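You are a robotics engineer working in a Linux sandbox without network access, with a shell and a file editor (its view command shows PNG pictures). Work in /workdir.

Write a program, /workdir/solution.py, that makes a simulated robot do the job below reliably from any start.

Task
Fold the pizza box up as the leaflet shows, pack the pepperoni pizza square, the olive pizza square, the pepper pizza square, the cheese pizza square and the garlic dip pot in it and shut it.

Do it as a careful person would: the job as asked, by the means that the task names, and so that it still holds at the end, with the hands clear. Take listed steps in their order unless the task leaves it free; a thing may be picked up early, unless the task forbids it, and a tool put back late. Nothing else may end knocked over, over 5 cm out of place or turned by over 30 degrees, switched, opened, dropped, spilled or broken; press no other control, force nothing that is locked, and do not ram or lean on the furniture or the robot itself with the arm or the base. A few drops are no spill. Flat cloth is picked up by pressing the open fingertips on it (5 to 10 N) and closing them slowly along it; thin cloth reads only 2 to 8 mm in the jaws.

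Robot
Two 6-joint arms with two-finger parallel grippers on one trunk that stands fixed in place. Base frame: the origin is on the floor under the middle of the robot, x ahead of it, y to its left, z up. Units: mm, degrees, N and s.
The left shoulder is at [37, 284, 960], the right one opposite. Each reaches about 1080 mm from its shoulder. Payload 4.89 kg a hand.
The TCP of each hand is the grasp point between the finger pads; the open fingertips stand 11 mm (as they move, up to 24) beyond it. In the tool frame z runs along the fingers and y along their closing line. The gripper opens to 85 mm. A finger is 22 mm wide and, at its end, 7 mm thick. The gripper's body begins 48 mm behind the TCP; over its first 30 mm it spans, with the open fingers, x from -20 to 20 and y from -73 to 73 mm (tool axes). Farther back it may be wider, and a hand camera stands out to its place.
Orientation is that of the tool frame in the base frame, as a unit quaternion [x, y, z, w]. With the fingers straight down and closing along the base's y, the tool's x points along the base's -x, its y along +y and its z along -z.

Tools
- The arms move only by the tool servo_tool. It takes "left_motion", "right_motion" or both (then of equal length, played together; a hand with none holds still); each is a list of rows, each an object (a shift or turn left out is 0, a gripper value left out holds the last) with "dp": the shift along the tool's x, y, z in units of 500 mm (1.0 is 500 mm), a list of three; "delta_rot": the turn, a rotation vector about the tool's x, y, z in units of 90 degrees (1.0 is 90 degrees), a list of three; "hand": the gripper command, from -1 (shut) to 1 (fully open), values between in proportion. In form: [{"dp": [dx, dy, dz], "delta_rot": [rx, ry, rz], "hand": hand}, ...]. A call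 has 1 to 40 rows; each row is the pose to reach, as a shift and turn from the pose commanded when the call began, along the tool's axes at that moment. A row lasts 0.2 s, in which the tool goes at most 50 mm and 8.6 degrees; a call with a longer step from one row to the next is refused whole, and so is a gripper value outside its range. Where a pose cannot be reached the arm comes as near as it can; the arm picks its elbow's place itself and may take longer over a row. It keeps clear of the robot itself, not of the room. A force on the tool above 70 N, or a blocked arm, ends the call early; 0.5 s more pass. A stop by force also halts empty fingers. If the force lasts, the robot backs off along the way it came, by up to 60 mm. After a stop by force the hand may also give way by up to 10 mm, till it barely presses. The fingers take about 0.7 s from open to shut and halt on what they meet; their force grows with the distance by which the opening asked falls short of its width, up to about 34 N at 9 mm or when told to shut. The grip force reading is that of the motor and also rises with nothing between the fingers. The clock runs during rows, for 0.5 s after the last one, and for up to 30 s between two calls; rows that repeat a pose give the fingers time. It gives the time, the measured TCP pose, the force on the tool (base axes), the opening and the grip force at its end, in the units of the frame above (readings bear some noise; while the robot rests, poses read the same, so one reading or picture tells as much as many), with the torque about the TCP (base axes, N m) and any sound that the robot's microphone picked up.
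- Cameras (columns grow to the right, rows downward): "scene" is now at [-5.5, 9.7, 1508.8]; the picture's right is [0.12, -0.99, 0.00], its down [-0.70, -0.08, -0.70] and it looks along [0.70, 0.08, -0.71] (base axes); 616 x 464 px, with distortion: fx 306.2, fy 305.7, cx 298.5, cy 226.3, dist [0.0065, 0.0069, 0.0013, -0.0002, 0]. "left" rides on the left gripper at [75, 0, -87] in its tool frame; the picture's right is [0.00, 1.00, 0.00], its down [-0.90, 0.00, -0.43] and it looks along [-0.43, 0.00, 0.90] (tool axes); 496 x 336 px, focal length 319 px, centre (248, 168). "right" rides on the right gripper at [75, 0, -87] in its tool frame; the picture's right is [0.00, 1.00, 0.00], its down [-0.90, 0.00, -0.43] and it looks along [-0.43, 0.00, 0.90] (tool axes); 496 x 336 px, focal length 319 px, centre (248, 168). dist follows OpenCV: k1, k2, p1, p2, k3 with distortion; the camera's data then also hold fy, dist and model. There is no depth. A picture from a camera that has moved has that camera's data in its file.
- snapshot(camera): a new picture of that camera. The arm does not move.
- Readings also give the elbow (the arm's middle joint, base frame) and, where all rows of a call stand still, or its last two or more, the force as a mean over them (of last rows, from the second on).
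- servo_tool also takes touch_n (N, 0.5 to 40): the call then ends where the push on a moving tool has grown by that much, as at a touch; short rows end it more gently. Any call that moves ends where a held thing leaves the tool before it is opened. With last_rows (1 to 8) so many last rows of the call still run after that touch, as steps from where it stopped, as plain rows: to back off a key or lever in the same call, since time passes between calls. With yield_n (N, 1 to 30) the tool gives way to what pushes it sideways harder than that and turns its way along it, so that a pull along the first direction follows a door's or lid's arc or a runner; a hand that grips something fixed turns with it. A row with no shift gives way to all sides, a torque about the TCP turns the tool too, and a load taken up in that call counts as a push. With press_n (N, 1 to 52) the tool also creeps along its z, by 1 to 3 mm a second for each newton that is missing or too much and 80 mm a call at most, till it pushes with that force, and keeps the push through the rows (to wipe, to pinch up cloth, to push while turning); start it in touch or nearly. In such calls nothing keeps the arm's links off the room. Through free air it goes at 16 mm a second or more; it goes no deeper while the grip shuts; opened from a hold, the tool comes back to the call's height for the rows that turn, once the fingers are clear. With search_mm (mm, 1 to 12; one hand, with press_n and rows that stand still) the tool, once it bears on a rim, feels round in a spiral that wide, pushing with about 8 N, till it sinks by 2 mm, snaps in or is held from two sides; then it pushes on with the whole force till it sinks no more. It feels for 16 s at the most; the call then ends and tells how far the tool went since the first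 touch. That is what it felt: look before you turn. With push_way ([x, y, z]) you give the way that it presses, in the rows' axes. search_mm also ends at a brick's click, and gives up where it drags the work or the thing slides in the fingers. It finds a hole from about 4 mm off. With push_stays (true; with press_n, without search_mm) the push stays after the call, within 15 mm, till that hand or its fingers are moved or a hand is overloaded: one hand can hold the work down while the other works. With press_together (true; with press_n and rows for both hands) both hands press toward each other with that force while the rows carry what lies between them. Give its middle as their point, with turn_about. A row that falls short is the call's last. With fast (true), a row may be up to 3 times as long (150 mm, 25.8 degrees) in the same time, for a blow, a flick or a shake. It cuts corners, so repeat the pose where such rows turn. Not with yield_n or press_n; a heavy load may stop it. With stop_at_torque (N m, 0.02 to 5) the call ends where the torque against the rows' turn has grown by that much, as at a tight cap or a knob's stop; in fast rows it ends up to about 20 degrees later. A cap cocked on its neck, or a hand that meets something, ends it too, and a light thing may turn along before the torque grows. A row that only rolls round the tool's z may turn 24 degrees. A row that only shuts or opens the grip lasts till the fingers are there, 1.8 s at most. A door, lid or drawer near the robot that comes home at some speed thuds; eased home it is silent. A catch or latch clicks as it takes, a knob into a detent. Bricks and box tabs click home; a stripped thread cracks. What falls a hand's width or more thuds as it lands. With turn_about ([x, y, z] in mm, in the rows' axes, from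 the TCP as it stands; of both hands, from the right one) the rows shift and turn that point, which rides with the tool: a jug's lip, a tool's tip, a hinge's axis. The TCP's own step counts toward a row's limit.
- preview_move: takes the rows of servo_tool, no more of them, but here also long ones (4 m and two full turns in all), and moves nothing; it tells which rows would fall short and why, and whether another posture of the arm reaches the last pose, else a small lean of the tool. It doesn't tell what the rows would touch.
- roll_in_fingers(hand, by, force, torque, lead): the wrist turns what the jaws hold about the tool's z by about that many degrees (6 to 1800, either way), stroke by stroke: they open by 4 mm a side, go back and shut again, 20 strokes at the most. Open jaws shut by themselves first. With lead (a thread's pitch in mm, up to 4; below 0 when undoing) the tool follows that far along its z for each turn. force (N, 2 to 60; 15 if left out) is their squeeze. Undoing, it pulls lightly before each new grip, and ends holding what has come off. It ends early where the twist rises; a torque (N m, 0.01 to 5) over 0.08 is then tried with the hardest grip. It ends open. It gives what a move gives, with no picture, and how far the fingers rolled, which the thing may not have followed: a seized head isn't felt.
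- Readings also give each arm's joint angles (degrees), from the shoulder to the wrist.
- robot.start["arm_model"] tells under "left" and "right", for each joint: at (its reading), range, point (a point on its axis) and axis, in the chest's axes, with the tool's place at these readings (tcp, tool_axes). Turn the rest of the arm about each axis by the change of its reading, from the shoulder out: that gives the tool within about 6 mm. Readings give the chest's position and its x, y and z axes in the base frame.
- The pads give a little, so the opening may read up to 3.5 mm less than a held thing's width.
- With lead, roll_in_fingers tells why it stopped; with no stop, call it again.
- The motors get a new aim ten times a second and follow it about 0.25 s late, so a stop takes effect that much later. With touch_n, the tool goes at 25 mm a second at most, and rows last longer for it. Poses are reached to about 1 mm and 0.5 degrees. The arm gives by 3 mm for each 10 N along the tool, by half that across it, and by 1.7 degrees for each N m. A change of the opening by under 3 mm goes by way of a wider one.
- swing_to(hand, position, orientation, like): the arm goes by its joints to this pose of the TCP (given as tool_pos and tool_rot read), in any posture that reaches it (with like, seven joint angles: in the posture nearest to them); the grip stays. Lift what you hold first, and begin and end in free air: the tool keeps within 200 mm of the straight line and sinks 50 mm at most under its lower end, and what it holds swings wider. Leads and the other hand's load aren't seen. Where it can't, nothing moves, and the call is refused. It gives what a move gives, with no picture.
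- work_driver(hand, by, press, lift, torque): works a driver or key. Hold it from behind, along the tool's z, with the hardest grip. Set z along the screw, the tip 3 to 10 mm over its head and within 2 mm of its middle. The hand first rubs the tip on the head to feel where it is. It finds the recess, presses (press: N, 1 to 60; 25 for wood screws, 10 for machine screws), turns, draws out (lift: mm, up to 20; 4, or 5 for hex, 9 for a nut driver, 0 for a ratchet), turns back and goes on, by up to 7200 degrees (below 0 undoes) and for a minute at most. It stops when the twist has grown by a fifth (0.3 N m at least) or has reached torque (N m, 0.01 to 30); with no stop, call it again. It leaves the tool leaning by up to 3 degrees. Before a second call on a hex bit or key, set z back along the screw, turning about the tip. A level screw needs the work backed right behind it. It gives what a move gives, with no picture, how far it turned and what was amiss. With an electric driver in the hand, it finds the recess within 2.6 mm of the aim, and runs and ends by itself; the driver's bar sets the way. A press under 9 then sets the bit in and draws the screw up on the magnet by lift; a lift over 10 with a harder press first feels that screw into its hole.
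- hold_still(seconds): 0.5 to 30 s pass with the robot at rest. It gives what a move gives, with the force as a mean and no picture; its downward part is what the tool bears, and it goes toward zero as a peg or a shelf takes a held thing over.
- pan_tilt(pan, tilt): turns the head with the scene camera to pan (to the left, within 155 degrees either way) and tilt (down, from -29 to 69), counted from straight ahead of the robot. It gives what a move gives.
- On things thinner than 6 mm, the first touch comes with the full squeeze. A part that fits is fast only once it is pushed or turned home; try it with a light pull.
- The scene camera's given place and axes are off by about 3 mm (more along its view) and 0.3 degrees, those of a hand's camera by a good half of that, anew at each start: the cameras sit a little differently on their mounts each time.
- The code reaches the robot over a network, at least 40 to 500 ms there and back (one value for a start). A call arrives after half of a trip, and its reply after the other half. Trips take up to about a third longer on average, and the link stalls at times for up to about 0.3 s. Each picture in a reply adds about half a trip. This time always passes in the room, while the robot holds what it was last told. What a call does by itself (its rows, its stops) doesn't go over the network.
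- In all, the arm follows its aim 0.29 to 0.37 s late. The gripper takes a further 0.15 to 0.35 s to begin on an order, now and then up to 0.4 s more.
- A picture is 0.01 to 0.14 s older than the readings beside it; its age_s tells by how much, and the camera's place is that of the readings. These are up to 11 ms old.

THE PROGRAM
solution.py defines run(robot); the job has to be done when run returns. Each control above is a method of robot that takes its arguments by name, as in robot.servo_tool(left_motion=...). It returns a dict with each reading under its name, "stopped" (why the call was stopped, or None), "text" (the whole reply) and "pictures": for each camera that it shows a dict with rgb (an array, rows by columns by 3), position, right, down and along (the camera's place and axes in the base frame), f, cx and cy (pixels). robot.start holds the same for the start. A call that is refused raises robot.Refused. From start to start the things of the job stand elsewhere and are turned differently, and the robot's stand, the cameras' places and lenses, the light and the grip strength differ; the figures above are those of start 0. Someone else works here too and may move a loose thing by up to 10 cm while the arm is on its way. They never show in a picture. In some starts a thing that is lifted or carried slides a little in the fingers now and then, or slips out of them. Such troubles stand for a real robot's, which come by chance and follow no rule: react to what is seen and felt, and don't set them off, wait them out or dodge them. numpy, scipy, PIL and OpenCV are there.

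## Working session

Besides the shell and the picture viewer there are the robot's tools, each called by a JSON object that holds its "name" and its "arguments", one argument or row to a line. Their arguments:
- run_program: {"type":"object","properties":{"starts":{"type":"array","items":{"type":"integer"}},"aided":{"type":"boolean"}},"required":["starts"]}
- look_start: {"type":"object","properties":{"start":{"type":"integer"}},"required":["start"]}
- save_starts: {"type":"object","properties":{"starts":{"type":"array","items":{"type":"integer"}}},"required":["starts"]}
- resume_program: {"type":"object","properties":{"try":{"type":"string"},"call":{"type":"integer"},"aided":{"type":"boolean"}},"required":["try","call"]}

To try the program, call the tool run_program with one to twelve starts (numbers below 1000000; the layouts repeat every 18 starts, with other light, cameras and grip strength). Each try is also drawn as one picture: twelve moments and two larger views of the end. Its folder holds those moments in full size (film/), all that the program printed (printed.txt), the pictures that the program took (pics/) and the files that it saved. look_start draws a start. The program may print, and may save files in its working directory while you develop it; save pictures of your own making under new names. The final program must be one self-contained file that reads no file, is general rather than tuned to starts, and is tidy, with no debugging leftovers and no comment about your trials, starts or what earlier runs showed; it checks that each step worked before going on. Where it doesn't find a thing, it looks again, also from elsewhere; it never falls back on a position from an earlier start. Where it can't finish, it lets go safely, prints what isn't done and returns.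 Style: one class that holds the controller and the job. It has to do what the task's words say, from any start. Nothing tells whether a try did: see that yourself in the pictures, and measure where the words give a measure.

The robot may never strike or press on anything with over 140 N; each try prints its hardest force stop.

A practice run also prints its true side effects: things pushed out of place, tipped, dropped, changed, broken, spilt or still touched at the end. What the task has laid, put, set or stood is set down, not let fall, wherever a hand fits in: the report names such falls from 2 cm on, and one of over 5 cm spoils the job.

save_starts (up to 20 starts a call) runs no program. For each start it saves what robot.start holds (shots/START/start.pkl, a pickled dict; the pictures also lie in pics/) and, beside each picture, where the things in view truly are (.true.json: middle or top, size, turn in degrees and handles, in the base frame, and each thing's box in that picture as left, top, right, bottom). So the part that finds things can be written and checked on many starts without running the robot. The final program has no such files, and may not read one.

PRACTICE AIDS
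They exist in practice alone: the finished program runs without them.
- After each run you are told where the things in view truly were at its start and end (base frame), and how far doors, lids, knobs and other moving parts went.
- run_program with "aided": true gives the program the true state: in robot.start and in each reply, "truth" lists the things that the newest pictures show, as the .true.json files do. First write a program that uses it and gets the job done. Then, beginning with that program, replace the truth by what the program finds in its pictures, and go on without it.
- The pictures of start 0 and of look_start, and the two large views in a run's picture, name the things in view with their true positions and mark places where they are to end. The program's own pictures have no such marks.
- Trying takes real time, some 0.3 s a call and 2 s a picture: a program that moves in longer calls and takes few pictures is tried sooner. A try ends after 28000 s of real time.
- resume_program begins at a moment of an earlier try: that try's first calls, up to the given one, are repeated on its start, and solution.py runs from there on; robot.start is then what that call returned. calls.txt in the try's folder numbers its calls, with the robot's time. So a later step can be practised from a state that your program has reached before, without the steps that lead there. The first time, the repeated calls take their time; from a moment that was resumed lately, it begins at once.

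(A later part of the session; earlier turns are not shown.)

```bash
cd /workdir; sed -n 346,395p runs/048_start68/log.txt | cut -c1-260; echo; grep -n "FAILED\|Could" runs/048_start70/log.txt; sed -n '/STEP 19/,$p' runs/048_start70/log.txt | cut -c1-240
```

```text
   AFTER 17 err[-0.3 -0.2  0.5 -0.6] BW=34 FW=89 IW=93 LBE=89 LLW=98 LS=89 RBE=90 RS=89 WT=86
STEP 18 pack the garlic dip pot call 310
#311 676s park:1231 l tip[-205.5  425.2  339. ] e[0.  0.2 0.1] F[-0.6  0.4  0. ] w85 g0 j-18 
#312 677s locate:511 r tip[ -0.5 -48.2 191.1] e[-0.6 -0.7 -0.2] F[ 0.7 -0.7 -0.7] w85 g0 j-78 
   FIT sr  q=25.5 [755.7  30.  740.5] 8.5 err[-0.3  0.   0.5 -0.5] BW=34 FW=89 IW=93 LBE=89 LLW=98 LS=89 RBE=90 RS=89 WT=86
   FIT sr  q=25.5 [755.7  30.  740.5] 8.5 err[-0.3  0.   0.5 -0.5] BW=34 FW=89 IW=93 LBE=89 LLW=98 LS=89 RBE=90 RS=89 WT=86
   LID 53.0
   FOOD cheese [-50.7 -45.5]1 e[ 0.1 -0.5]; pepper [ 50.6 -47. ]1 e[-0.5 -1. ]; olive p[-50.4  48.4]1 e[ 0.6 -0.6]; peppero[49.9 50.2]1 e[-0.5 -1. ];
#315 682s look_for_food:1020 r tip[  24.1 -319.5  228.5] e[0.1 0.7 1.1] F[-0.5  0.9  0.3] w85 g0 j-98 
   FOOD garlic [ 118.2 -295.1] e[-0.2 -1.5];
#317 686s pick:1076 r tip[ 119.1 -294.5  102.3] e[0.8 0.6 1.3] F[ 0.1  0.9 -0.5] w85 g0 j-9 
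   FOOD garlic [ 118.5 -293.6] e[0. 0.];
#319 688s pick:1085 r tip[ 119.4 -293.5   40. ] e[0.9 0.1 0.8] F[0.5 1.  0.6] w65 g0 j-9 
#320 690s pick:1086 r tip[ 119.2 -293.6   13.8] e[ 0.7 -0.  -0.4] F[0.2 0.9 0.2] w65 g0 j-9 
#321 693s pick:1087 r tip[ 119.3 -293.6    9.7] e[ 0.8 -0.  -0.3] F[ 0.  -0.6 -0.3] w45 g0 j-9 
   FAILED the garlic dip pot is not in the fingers call 321
Could not pack the garlic dip pot: the garlic dip pot is not in the fingers.
#322 695s back_off:1227 r tip[ 117.5 -293.2  122.3] e[-1.4  0.4  0.7] F[-1.   0.1  0.2] w55 g0 j-9 
#323 697s rise:298 r tip[ 118.7 -293.6  141.8] e[ 0.4 -0.2 -0.1] F[-0.5  0.3 -0.2] w55 g0 j-9 
#324 700s park:1231 r tip[-328.6 -404.3  339.6] e[0.4 1.8 0.8] F[ 0.   0.7 -0.4] w85 g0 j-18 
#325 702s park:1231 l tip[-205.4  424.9  339. ] e[0.  0.1 0.1] F[-1.2  0.3 -0.2] w85 g0 j-18 
#326 705s locate:511 l tip[ -0.1  23.3 219.3] e[-0.1 -0.7 -0.5] F[-0.2 -0.9  0.4] w85 g0 j111 
   FIT sl  q=32.4 [756.6  32.1 740.5] 8.5 err[ 0.9  2.   0.5 -0.5] LBE=89 LLW=98 LS=89 L=17 LF=61 RBE=90 RLW=97 RS=89 WT=86
   FIT sl  q=32.4 [756.6  32.1 740.5] 8.5 err[ 0.9  2.   0.5 -0.5] LBE=89 LLW=98 LS=89 L=17 LF=61 RBE=90 RLW=97 RS=89 WT=86
   LID 51.5
#329 710s park:1231 l tip[-205.7  423.2  339.4] e[0.3 0.1 0.5] F[ 0.5 -0.4 -0.1] w85 g0 j-18 
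#330 715s locate:511 r tip[ -1.6 -49.2 191.8] e[-1.6 -1.6  0.5] F[-0.4 -0.7 -0.7] w85 g0 j-78 
   FIT sr  q=33.0 [755.9  29.8 740.5] 8.4 err[-0.1 -0.1  0.5 -0.6] BW=34 FW=89 IW=93 LBE=89 LLW=98 LS=89 RBE=90 RS=89 WT=86
   FIT sr  q=33.0 [755.9  29.8 740.5] 8.4 err[-0.1 -0.1  0.5 -0.6] BW=34 FW=89 IW=93 LBE=89 LLW=98 LS=89 RBE=90 RS=89 WT=86
   LID 53.0
   FOOD cheese [-50.7 -45.6]1 e[ 0.3 -0.7]; pepper [ 50.7 -46.9]1 e[-0.3 -1.1]; olive p[-52.   48.6]1 e[-0.7 -0.6]; peppero[49.9 50.3]1 e[-0.3 -1.1];
#333 720s look_for_food:1020 r tip[  24.2 -320.5  226.4] e[ 0.3 -0.4 -1. ] F[ 0.   0.3 -0.4] w85 g0 j-98 
   FOOD garlic [  79.6 -239. ] e[-0.5  0.1];
#335 724s pick:1076 r tip[  80.1 -237.8  100.6] e[ 0.6  1.1 -0.4] F[-0.1 -0.1  0. ] w85 g0 j-9 
   FOOD garlic [  81.3 -237.7] e[1.2 1.3];
#337 726s pick:1085 r tip[  80.4 -236.7   39.7] e[-0.9  1.   0.4] F[0.1 0.2 0.3] w65 g0 j-9 
#338 729s pick:1086 r tip[  81.1 -238.    14.1] e[-0.1 -0.3 -0.2] F[-0.5  0.2 -0.7] w65 g0 j-9 
#339 731s pick:1087 r tip[  81.1 -237.9   11. ] e[-0.1 -0.2  0.1] F[-0.1 -0.6 -0.7] w50 g16 j-9 
#340 733s place:1118 r tip[  81.  -237.8   46.9] e[-0.1  0.  -0.1] F[-0.1  0.3  0.7] w50 g16 j-9 
#341 734s place:1121 r tip[  50.9 -149.7   46.4] e[-0.1  0.2  0.6] F[-0.3  0.2 -0.3] w50 g15 j4 
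#342 736s place:1124 r tip[  51.2 -149.7   72.8] e[0.2 0.1 0.7] F[ 0.2 -0.   0.1] w50 g15 j4 
#344 739s set_down:1101 r tip[ 0.   2.7 61.7] e[ 0.1 -0.4 -0.1] F[-0.8  0.  -0.6] w50 g15 j15 
#345 743s set_down:1103 r tip[-1.1  2.6  9.9] e[-1.1 -0.6  8.1] F[ 0.4 -0.1  1.3] w50 g16 j15 TOUCH
#346 745s set_down:1106 r tip[-0.6  2.6 11.6] e[0.6 0.  0.6] F[-0.2 -0.5  0. ] w57 g0 j15 
#347 747s set_down:1108 r tip[ 0.2  2.1 86. ] e[ 1.1 -0.4 -0.3] F[-0.1 -0.3 -0.1] w57 g0 j15 
#348 751s locate:511 r tip[ -0.4 -47.7 191.4] e[-0.4 -0.1  0. ] F[-0.2 -0.1 -0.4] w85 g0 j-78 
   FIT sr  q=27.4 [755.6  29.9 740.5] 8.5 err[-0.4 -0.1  0.5 -0.5] BW=34 FW=89 IW=93 LBE=89 LLW=98 LS=89 RBE=90 RS=89 WT=86
   FIT sr  q=27.4 [755.6  29.9 740.5] 8.5 err[-0.4 -0.1  0.5 -0.5] BW=34 FW=89 IW=93 LBE=89 LLW=98 LS=89 RBE=90 RS=89 WT=86
   LID 53.0
   FOOD cheese [-50.8 -45.5]1 e[-0.  -0.6]; pepper [ 50.6 -47. ]1 e[-0.6 -1.1]; olive p[-50.4  48.4]1 e[ 0.5 -0.7]; peppero[49.9 50.2]1 e[-0.6 -1.1]; garlic [-3.   0.4] e[-0.7 -2.1];

391:   FAILED the flap does not go in behind the front wall call 347
392:Could not shut the box: the flap does not go in behind the front wall.
STEP 19 shut the box call 335
#336 621s park:1231 r tip[-340.2 -521.7  339.6] e[0.1 1.8 0.4] F[-0.1  0.4 -0.8] w85 g0 j-18 
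#337 625s locate:511 l tip[ -0.4  25.3 219.9] e[-0.3  1.3  0. ] F[-0.4 -0.2  0. ] w85 g0 j100 
   FIT sl  q=35.6 [749.4 147.6 740.2] 8.2 err[ 1.4 -0.6  0.2  0.2] BW=33 LBE=88 LLW=96 LS=89 L=16 RBE=89 RLW=99 RS=89 WT=86
   FIT sl  q=35.6 [749.4 147.6 740.2] 8.2 err[ 1.4 -0.6  0.2  0.2] BW=33 LBE=88 LLW=96 LS=89 L=16 RBE=89 RLW=99 RS=89 WT=86
   LID 47.0
#340 629s swing_lid:1166 r tip[  -0.6 -140.4   33. ] e[-0.5 -0.5 -1.3] F[-0.5 -0.2  0.7] w0 g17 j-84 
#341 634s swing_lid:1167 l tip[ -0.5 347.3 148.7] e[-0.5 -2.7 -1.3] F[-0.2  0.1 -0.4] w0 g13 j-48 
#342 635s swing_lid:1168 l tip[  0.3 207.7  40.2] e[0.3 1.4 0.5] F[ 0.   0.3 -0.1] w0 g12 j-33 
#343 636s swing_lid:1169 r tip[  -0.1 -114.4   34.5] e[-0.1 -0.4  0.2] F[-0.2 -0.3  0.1] w0 g17 j-81 
#344 642s swing_lid:1173 l tip[ 0.  71.9 59.1] e[0.1 0.9 0.7] F[-0.7  1.3  0.6] w72 g0 j8 
#345 644s tuck_flap:1178 r tip[  -0.3 -118.2   88.7] e[-0.2 -0.2  0.4] F[-0.3  0.5 -0.3] w0 g17 j-82 
#346 646s tuck_flap:1179 r tip[  0.4 -92.5  78.2] e[ 0.5 -1.5  0.9] F[-0.3 -3.1  0.9] w0 g10 j-80 
#347 650s tuck_flap:1181 l tip[ 0.4 72.7 53.2] e[ 0.4  1.4 10.5] F[0.7 1.6 2.2] w72 g4 j8 TOUCH
#347 650s tuck_flap:1181 r tip[  -0.  -102.9   59. ] e[ 0.1 13.  -2.3] F[ 0.3 -0.7 -0.4] w0 g17 j-80 TOUCH
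   FAILED the flap does not go in behind the front wall call 347
Could not shut the box: the flap does not go in behind the front wall.
#348 650s back_off:1227 r tip[   0.1 -103.4   59.2] e[ -0.3  45.9 -99.3] F[ 0.2 -1.   1.3] w10 g0 j-80 stopped in row 2 (left hand): the held thing left the tool; the commanded pose is now the measured one
#349 652s back_off:1227 r tip[   0.1 -148.6  159. ] e[-0.3  0.7  0.5] F[-0.2 -1.4 -0.8] w10 g0 j-84 
#350 653s rise:298 r tip[  -0.2 -148.9  178.5] e[-0.4  0.1 -0.3] F[0.2 0.3 0.1] w10 g0 j-84 
#351 656s park:1231 r tip[-336.5 -524.5  338. ] e[ 1.6  0.1 -1.2] F[ 0.4  0.7 -0.2] w85 g0 j-18 
#352 658s back_off:1227 l tip[  1.5 108.8 162.8] e[ 1.1 -0.  -0.2] F[0.  0.1 0.1] w83 g0 j4 
#353 660s rise:298 l tip[  0.6 108.2 279.5] e[-0.3 -0.6 -0.6] F[-1.1 -0.   0.2] w83 g0 j5 
#354 662s park:1231 l tip[-216.8  306.6  338.4] e[ 0.8 -0.1  0.1] F[-1.5  1.2  0.5] w83 g0 j-18 
#355 666s locate:511 r tip[ -0.7 -46.1 192.9] e[-0.7  1.5  1.5] F[0.7 0.4 0.5] w85 g0 j-70 
   FIT sr  q=13.5 [748.2 150.1 740.2] 8.1 err[-0.7  1.2  0.2  0.1] FW=89 IW=94 LLW=96 LS=89 L=47 LF=60 RLW=99 RS=89 WT=85
   FIT sr  q=15.1 [748.2 149.9 740.2] 8.1 err[-0.7  1.   0.2  0.1] FW=89 IW=94 LLW=96 LS=89 L=47 LF=60 RLW=99 RS=89 WT=85
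   LID 96.0
#358 670s park:1231 r tip[-336.5 -529.4  338.5] e[-0.6 -1.6 -0.7] F[-0.8 -0.6 -0.9] w85 g0 j-19 
#359 674s locate:511 r tip[ -0.5 -46.6 192.1] e[-0.5  1.   0.9] F[0.1 0.1 0.4] w85 g0 j-70 
   FIT sr  q=10.8 [748.  150.3 740.2] 8.2 err[-0.8  1.4  0.2  0.2] FW=89 IW=94 LLW=96 LS=89 L=47 LF=60 RLW=99 RS=89 WT=85
   FIT sr  q=10.8 [748.  150.3 740.2] 8.2 err[-0.8  1.4  0.2  0.2] FW=89 IW=94 LLW=96 LS=89 L=47 LF=60 RLW=99 RS=89 WT=85
   LID 96.0
#362 676s swing_lid:1166 r tip[   0.3 -138.6   35.6] e[0.4 1.3 1.2] F[0.1 0.2 1.2] w0 g15 j-84 
#363 679s swing_lid:1167 l tip[  0.5 350.9 151.2] e[0.4 0.9 1.2] F[-0.2 -0.8  0.5] w0 g15 j-49 
#364 681s swing_lid:1168 l tip[ -0.7 207.   39.1] e[-0.7  0.7 -0.6] F[ 0.2 -0.  -0.6] w0 g15 j-33 
#365 683s swing_lid:1169 r tip[   0.1 -113.8   34.9] e[0.2 0.1 0.5] F[ 0.3 -0.7  0.3] w0 g11 j-82 
#366 688s swing_lid:1173 l tip[ 0.4 71.9 59. ] e[0.4 0.9 0.6] F[0.  0.  0.7] w73 g0 j7 
#367 690s tuck_flap:1178 r tip[  -0.  -117.8   88.3] e[-0.   0.1 -0.1] F[-0.1  0.4  0.2] w0 g15 j-82 
#368 692s tuck_flap:1179 r tip[ -0.2 -92.9  77.3] e[-0.2 -1.9 -0. ] F[-0.5 -3.9  0.7] w0 g11 j-80 
#369 696s tuck_flap:1181 l tip[ 0.2 71.6 43.8] e[0.  0.2 0.9] F[-0.5 -0.3  2. ] w73 g2 j7 
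#369 696s tuck_flap:1181 r tip[   0.2 -116.2   61.1] e[ 0.2 -0.3 -0.3] F[-0.7  0.5  0.5] w0 g16 j-82 
#370 698s shut:1190 r tip[  0.  -70.6  95. ] e[ 0.1 -0.7 -0.4] F[0.5 0.4 1.1] w0 g16 j-78 
#371 702s shut:1191 r tip[ -0.1 -69.7  48.5] e[-0.1  0.1  5.1] F[-3.1  0.2 10.6] w0 g11 j-78 
#372 705s shut:1193 l tip[ -0.6  72.5 145.7] e[-0.8  0.1 -0.2] F[0.3 0.4 0. ] w82 g0 j7 
#373 706s rise:298 r tip[ -0.4 -70.  104.9] e[-0.3 -0.1 -0. ] F[ 0.3 -0.6  0.1] w0 g16 j-78 
#375 714s shut:1196 r tip[ -0.  -69.8  48.9] e[-0.   0.1  5.5] F[0.4 0.5 1.8] w0 g12 j-78 TOUCH
#376 715s rise:298 r tip[ -1.2 -70.1 110.2] e[-1.1 -0.4  0.7] F[-0.2 -0.7  0. ] w0 g16 j-78 
   AFTER 19 err[-1.3 -2.6  0.2  0.2] BW=88 FW=89 IW=94 LBE=90 LLW=95 L=94 RBE=90 RLW=97 WT=85
#378 718s park:1231 r tip[-338.1 -525.4  340.3] e[-1.6  2.3  1.1] F[-0.1  0.3 -0.1] w85 g0 j-18 
#379 721s park:1231 l tip[-217.4  304.1  339.2] e[-0.4  0.5  0. ] F[ 0.3  0.3 -0.1] w85 g0 j-18 
The box is folded, packed and shut.
```

```bash
cd /workdir; grep -n "^347\|^ *347" -A6 runs/048_start70/calls.txt | cut -c1-400 | head -20; for d in runs/048_*; do echo $d $(grep "tuck_flap:1181" $d/log.txt | sed 's/.*tuck_flap:1181//' | cut -c1-75); done
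```

```text
347:347 649.5 s servo_tool
348-348 650.3 s servo_tool
349-349 652.0 s servo_tool
350-350 653.0 s servo_tool
351-351 656.5 s servo_tool
352-352 658.5 s servo_tool
353-353 660.2 s servo_tool
runs/048_start54 l tip[ 0.9 70.1 44.1] e[ 0.9 -0.7 1.8] F[0.2 1. 2.8] w72 g1 j9 r tip[ 0.7 -115.8 61.8] e[0.8 0.3 0.5] F[-0. -0.4 0.2] w0 g23 j-81
runs/048_start55 l tip[ 0.1 71.5 42.9] e[0.1 0.6 0.3] F[-0.2 -1.2 4.3] w73 g2 j10 r tip[ -0.2 -116.1 61.1] e[-0.2 -0.2 -0.3] F[-0.2 0.8 -0.3] w0 g16 j-8
runs/048_start56 l tip[-1.1 71.6 45.8] e[-1.1 0.7 3.2] F[ 0.4 -1.1 2.5] w73 g2 j9 r tip[ -0.6 -116.4 61.7] e[-0.6 -0.5 0.4] F[-0.2 0.6 -0.2] w0 g26 j-8
runs/048_start58 l tip[-0.1 69.9 44.5] e[-0.1 -0.7 2.2] F[-0.6 0.7 3.9] w73 g2 j3 r tip[ 0.3 -115.4 62. ] e[0.4 0.5 0.6] F[-0.6 -0.1 -1. ] w0 g18 j-76
runs/048_start59 l tip[-0.6 69.6 45.3] e[-0.2 -0.8 2.1] F[-0.4 0.7 3.5] w74 g3 j1 r tip[ -1. -118.7 61.5] e[-1.1 -2.7 0.2] F[-0.2 0.4 -0.5] w0 g15 j-7
runs/048_start63 l tip[ 0.1 70.8 43.7] e[ 0.3 -0.5 1.1] F[1.8 0. 3.1] w72 g2 j8 r tip[ -0.3 -115.8 61.5] e[-0.4 0.1 0.1] F[-0.2 0.9 -0.6] w0 g32 j-8
runs/048_start66 l tip[-0.8 70.3 43.9] e[-0.2 -0.6 1.5] F[ 0.7 -0.1 2.5] w73 g2 j2 r tip[ -0.5 -115.8 61.7] e[-0.6 0.1 0.3] F[-0. 0.4 0. ] w0 g31 j-7
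runs/048_start67 l tip[-0.3 71.6 44.1] e[-0.2 0.1 1.4] F[ 1.2 -0.8 2.9] w73 g1 j21 r tip[ 1. -115.8 61.4] e[ 1.1 0.1 -0. ] F[-0.4 0.9 0.8] w0 g15 j-9
runs/048_start68 l tip[ 0.4 71.6 43.9] e[0.3 0.7 1.4] F[-1.3 1.1 3.2] w73 g2 j18 r tip[ 0. -116.1 61.6] e[-0. -0.1 0.3] F[-0.7 0.1 0.2] w0 g32 j-9
runs/048_start69 l tip[ 4.2 73.4 43.9] e[-0.4 0.5 1.7] F[1.8 1. 3.3] w73 g2 j2 r tip[ -1.1 -115.7 61.4] e[-1. 0.3 0.1] F[-1. 0.4 -0.4] w0 g17 j-7
runs/048_start70 l tip[ 0.4 72.7 53.2] e[ 0.4 1.4 10.5] F[0.7 1.6 2.2] w72 g4 j8 TOUCH r tip[ -0. -102.9 59. ] e[ 0.1 13. -2.3] F[ 0.3 -0.7 -0.4] w0 g17 j-8 l tip[ 0.2 71.6 43.8] e[0. 0.2 0.9] F[-0.5 -0.3 2. ] w73 g2 j7 r tip[ 0.2 -116.2 61.1] e[ 0.2 -0.3 -0.3] F[-0.7 0.5 0.5] w0 g16 j-8
runs/048_start71 l tip[ 0.7 70.9 43.6] e[ 0.5 -0. 0.8] F[ 0.3 -0.8 3. ] w72 g2 j7 r tip[ 0.8 -115.3 61.5] e[0.7 0.6 0.1] F[ 0.1 -0.8 -0.7] w0 g29 j-80
```

View /workdir/runs/048_start70/film.png

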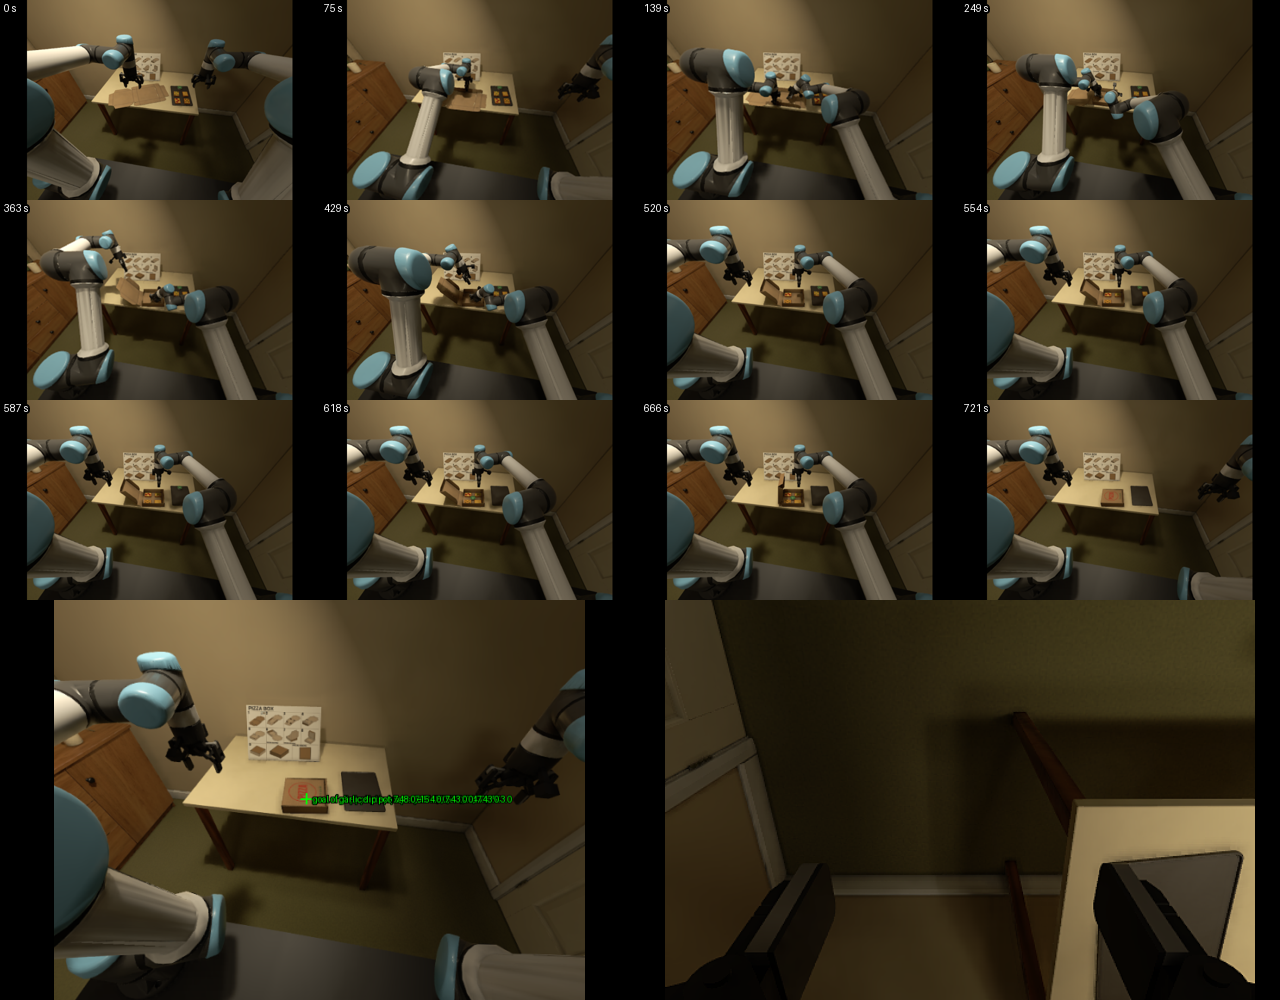

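```bash
cd /workdir; for d in runs/048_*; do echo "== $d  minq=$(grep -o ' q=[0-9.]*' $d/log.txt | cut -d= -f2 | sort -n | head -3 | tr '\n' ' ') scoops=$(grep -c 'engage:.*TOUCH' $d/log.txt) carries=$(grep -c 'carry.*w[2-8] ' $d/log.txt)"; grep "AFTER 13\|AFTER 19" $d/log.txt | cut -c1-170; done; awk 'length>120{print FILENAME": "FNR": "length}' final.py | wc -l
```

```text
== runs/048_start54  minq=7.2 7.2 10.6  scoops=6 carries=4
   AFTER 13 err[ 0.9  3.1  0.3 -0.2] BW=34 FW=89 IW=94 LBE=88 LFE=90 LS=89 LF=60 RBE=87 RS=89 WT=85
   AFTER 19 err[-1.1 -0.6  0.3  0. ] BW=88 FW=89 IW=95 LBE=90 LLW=96 L=94 RBE=90 RLW=96 WT=84
== runs/048_start55  minq=13.7 13.7 14.1  scoops=6 carries=4
   AFTER 13 err[ 0.6  2.6  0.5 -0.1] BW=34 FW=89 IW=94 LBE=90 LFE=90 LS=89 LF=61 RBE=90 RS=89 WT=85
   AFTER 19 err[-1.5 -0.6  0.5  0.2] BW=88 FW=89 IW=94 LBE=90 LLW=97 L=94 RBE=90 RLW=95 WT=85
== runs/048_start56  minq=11.1 11.1 12.4  scoops=6 carries=4
   AFTER 13 err[ 0.6  2.6  0.4 -0.5] BW=30 FW=89 IW=94 LBE=89 LFE=90 LS=89 LF=61 RBE=90 RS=89 WT=86
   AFTER 19 err[-0.2  2.6  0.4  0.4] BW=88 FW=89 IW=94 LBE=90 LLW=96 L=94 RBE=90 RLW=97 WT=86
== runs/048_start58  minq=11.9 14.1 14.1  scoops=6 carries=4
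   AFTER 13 err[1.  3.7 0.4 0.5] BW=33 FW=90 IW=101 LBE=90 LFE=90 LS=89 LF=61 RS=89 WT=78
   AFTER 19 err[-0.5 -0.6  0.4  0.4] BW=88 FW=90 IW=101 LBE=90 LLW=96 L=94 LF=84 RBE=90 WT=79
== runs/048_start59  minq=7.3 17.0 17.0  scoops=6 carries=4
   AFTER 13 err[ 1.5  1.2  0.5 -0. ] BW=32 FW=89 IW=96 LBE=89 LFE=90 LS=89 LF=60 RS=89 WT=84
   AFTER 19 err[ 1.1 -0.1  0.5  0.2] BW=88 FW=90 IW=97 LBE=90 LLW=97 L=94 LF=84 RBE=90 WT=83
== runs/048_start63  minq=6.9 6.9 8.1  scoops=6 carries=4
   AFTER 13 err[-0.4  1.8  0.2  0. ] BW=35 FW=89 IW=89 LBE=90 LFE=90 LS=89 LF=61 RBE=90 RS=89 WT=90
   AFTER 19 err[-1.4 -0.5  0.2 -0.4] BW=88 FW=89 IW=89 LBE=90 LLW=96 L=94 RBE=90 RLW=96 WT=90
== runs/048_start66  minq=6.7 13.5 13.5  scoops=6 carries=4
   AFTER 13 err[-0.7  3.6  0.6 -0.1] BW=33 FW=89 IW=95 LBE=90 LFE=90 LS=89 LF=62 RBE=90 RS=89 WT=84
   AFTER 19 err[-1.4 -1.   0.6 -0.5] BW=88 FW=89 IW=95 LBE=90 LLW=96 L=94 RBE=90 RLW=99 WT=84
== runs/048_start67  minq=8.4 11.1 11.1  scoops=6 carries=4
   AFTER 13 err[-0.2  1.6  0.4 -0.1] BW=31 FW=89 IW=95 LBE=89 LFE=90 LLW=96 LS=89 LF=60 RBE=89 RFE=90 RS=89 WT=84
   AFTER 19 err[-0.2 -1.2  0.4  0. ] BW=88 FW=90 IW=96 LBE=90 LLW=96 L=94 RBE=90 RLW=95 WT=84
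== runs/048_start68  minq=5.9 5.9 6.2  scoops=6 carries=4
   AFTER 13 err[ 1.1  2.7  0.5 -0.5] BW=35 FW=89 IW=93 LBE=89 LFE=90 LS=89 LF=61 RBE=90 RS=89 WT=86
   AFTER 19 err[-0.1  0.1  0.5 -0.7] BW=88 FW=89 IW=94 LBE=90 LLW=97 L=94 RBE=90 RLW=96 WT=85
== runs/048_start69  minq=5.9 5.9 6.7  scoops=6 carries=4
   AFTER 13 err[ 2.4  1.6  0.4 -0.4] BW=34 FW=89 IW=94 LBE=88 LFE=90 LS=89 LF=60 RBE=89 RS=89 WT=86
   AFTER 19 err[ 0.7 -4.2  0.4 -0.3] BW=88 FW=89 IW=94 LBE=90 LLW=96 L=94 RBE=90 RLW=96 WT=85
== runs/048_start70  minq=5.9 5.9 7.4  scoops=6 carries=4
   AFTER 13 err[ 2.8  1.3  0.2 -0.2] BW=33 FW=89 IW=94 LBE=88 LFE=90 LS=89 LF=60 RBE=89 RS=89 WT=86
   AFTER 19 err[-1.3 -2.6  0.2  0.2] BW=88 FW=89 IW=94 LBE=90 LLW=95 L=94 RBE=90 RLW=97 WT=85
== runs/048_start71  minq=11.2 11.3 11.3  scoops=6 carries=4
   AFTER 13 err[ 0.2  1.3  0.5 -0.2] BW=33 FW=89 IW=94 LBE=89 LFE=90 LS=89 LF=60 RBE=88 RS=89 WT=85
   AFTER 19 err[-1.1  0.   0.5  0.2] BW=88 FW=89 IW=94 LBE=90 LLW=96 L=94 RBE=90 RLW=97 WT=85
32
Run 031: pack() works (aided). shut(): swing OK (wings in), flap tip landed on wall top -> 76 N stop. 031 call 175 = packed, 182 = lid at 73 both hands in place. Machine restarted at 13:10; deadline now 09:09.
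Run 033: tuck() WORKS (horn to -85, left press_n 18, horn eases back); lid stays shut (L 94, BW 87.5). Whole aided pipeline OK, ~490 sim s (~20 real min). "simulator could not run" -> just retry.
Plan: drag blank (2 hands) to 118 mm from table edge (near side overhangs), yaw=table yaw, 35 mm from tray; after step 7 relocate by gripping front wall if far wing out of reach. j7 limit: camera may not point along arm plane outward (+-5 deg).
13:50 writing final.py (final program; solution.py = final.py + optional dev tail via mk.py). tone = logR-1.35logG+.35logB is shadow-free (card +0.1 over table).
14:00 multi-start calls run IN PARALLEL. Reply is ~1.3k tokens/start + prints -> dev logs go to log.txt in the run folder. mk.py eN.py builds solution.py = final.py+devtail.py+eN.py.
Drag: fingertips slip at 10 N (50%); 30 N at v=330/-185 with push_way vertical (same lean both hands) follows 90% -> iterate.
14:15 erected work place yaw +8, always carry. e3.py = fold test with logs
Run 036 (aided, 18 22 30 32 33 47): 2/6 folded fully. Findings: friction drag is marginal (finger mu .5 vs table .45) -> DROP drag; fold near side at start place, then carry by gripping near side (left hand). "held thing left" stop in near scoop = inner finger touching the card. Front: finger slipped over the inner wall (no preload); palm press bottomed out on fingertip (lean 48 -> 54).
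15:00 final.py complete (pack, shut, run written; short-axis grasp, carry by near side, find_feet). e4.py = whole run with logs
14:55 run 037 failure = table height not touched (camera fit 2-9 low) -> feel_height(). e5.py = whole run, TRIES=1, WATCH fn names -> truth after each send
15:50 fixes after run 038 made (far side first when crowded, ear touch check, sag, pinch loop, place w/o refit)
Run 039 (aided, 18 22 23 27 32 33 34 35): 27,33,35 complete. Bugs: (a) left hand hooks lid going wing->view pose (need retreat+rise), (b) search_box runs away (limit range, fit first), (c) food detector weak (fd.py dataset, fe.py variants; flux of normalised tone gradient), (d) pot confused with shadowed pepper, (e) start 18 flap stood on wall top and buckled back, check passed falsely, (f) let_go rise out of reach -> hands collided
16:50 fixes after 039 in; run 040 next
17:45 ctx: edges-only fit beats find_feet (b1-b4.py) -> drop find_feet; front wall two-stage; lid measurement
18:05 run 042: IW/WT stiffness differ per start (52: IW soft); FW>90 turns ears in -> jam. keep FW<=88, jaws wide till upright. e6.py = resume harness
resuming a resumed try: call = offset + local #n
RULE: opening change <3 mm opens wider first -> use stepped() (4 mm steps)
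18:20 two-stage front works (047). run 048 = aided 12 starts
```

```bash
cd /workdir; awk 'length>120{print FNR": "$0}' final.py; python3 -m pyflakes final.py 2>&1 | head; ls v | head -40
```

```text
86:     return np.concatenate([np.linspace(a, b, parts, endpoint=False) for a, b in zip(stages, stages[1:])] + [stages[-1:]])
231:                 rows.append((place + (goal - place) * part, partway @ rot(UP, roll + (goal_roll - roll) * part), opening))
273:                 self.aim[hand] = place - give, goal_tool if np.linalg.norm(turn_between(tool, goal_tool)) < 1.7 else tool
388:             inside = self.filled([eye + (c - eye) * eye[2] / (eye[2] - c[:, 2:]) for c in turned], 650 if self.bent["back"] else 430, 5)
393:             score, angle = self.match(evidence, stencil, yaw + (np.arange(-42, 43, 3) if seen else np.arange(-75, 76, 3)))
396:             if score[best] < 0.6 or seen and score[(distance < 9) & (abs(angle - yaw) < 4)].max(initial=0) > 0.88 * score[best]:
402:         """Where the panels named make the box's outline: points, outward normals, card thickness and size of a pixel."""
422:         """Points on the outline of the flat or locked panels, their normals, how far out the edge is seen, and weights."""
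424:         points, normals, thickness, pitch = self.silhouette(picture, locked + [name for name, (*_, flat) in self.shape().items() if flat])
455:             scores[slope] = np.minimum(np.linalg.norm(outside - inside, axis=1), 0.4).mean() * (1 - 0.004 * abs(slope - expected))
474:                 effect[:, first + 3:first + 6] = np.cross(normals, points - picture["position"]) @ picture["axes"] * mounts
499:             spot, distance, tool = ((0, 0, 0), 340, lean(-25, -90)) if hand == "left" else ((0, 15, 0), 320, lean(0, roll))
540:             step = np.clip(light[6:] - light[:-6], -0.3, 1.5).mean(axis=1) ** 2 + np.clip(light[4:-2] - light[2:-4], 0, 1).mean(axis=1)
591:             squares.append(Food(self.topping(picture, points[best], angle[best]) + " pizza square", points[best], angle[best]))
598:         dark, green = (cv2.morphologyEx(layer, cv2.MORPH_BLACKHAT, np.ones((7, 7))).mean() for layer in (colours[..., 0], tone))
609:         roundness, greenness = (self.match(evidence, lambda _: (lid, outer - lid), [0])[0] for evidence in (-ridges, green))
637:         tool = self.axes.T @ self.reaching("left", [self.in_base((0, 30, 60))], self.axes @ lean(0, 90), tip_length(0) * UP)
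666:         return (self.table_edge + self.table_axes @ (depth, np.max(v - clearance) + gap, 0)) * (1, 1, 0) + self.origin * UP
680:         return not self.standing_sides() or (abs(u) < 8 and -10 < v < 20 and abs(heading(axes.T @ self.axes)) < 3 * slack)
725:             leaned = self.axes.T @ self.reaching(hand, [self.in_base((*spot, 110))], self.axes @ tool, tip_length(0) * UP)
783:             self.move(hand, [self.shifted(hand, plane @ step) for step in ((-10, 2), (length * (cos(angle) - 1) - 18, -4))])
802:         self.hold("right", spot, self.within_reach("right", (*spot, 110), [lean(33, -90, -a) for a in range(0, 25, 3)]), left=90)
832:             hand, tool = "right", self.within_reach("right", (su * 141, -138, 70), [lean(a, -90) for a in range(0, 41, 4)])
841:         self.move(hand, [finger(69, 74, 46)] * 3 + [finger(62, 85, 46), finger(66, 122, 46, 16), finger(66, 122, 46, 64),
876:         self.move(hand, fingers([behind(0, 20) - (gap, 0) for gap in (6, 2)] + [behind(0, bend) for bend in (26, 32, 37)]
948:         self.move(hand, [grip(wall, 25 - 10 * part, 33 - 33 * part, 0) for wall, part in np.linspace((30, 0), (90, 1), 13)[1:]])
969:         self.move("left", [pose(a, 0, 0) for a in np.linspace(0, angle, int(angle / 7.5) + 1)[1:]] + [pose(angle, 0, 0)] * 5)
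1020:         self.travel("right", self.view_pose("right", point + 0.1 * distance * self.axes[:, 1], self.axes @ lean(0, -90), distance))
1080:             expected, food = food, min(near, key=lambda seen: np.linalg.norm(seen.top - food.top) - 60 * (seen.name == food.name))
1143:             strays = [(np.linalg.norm(self.in_box(food.top)[:2] - SLOTS[slot]), slot, food) for food in inside for slot in free
1170:         stages = np.array([(33, 18, 60, 0, 50, 12), (40, 24, 58, 0, 50, 0), (58, 30, 50, 0, 50, 0), (76, 35, 40, 10, 50, 0),
1171:                            (89, 40, 30, 40, 52, 0), (91, 50, 24, 58, 58, 0), (91, 62, 20, 68, 64, 0), (91, 73, 18, 72, 67, 0)])
python3.13: No module named pyflakes
a.png
all0.png
all1.png
b.png
c.png
s0.png
s1.png
```

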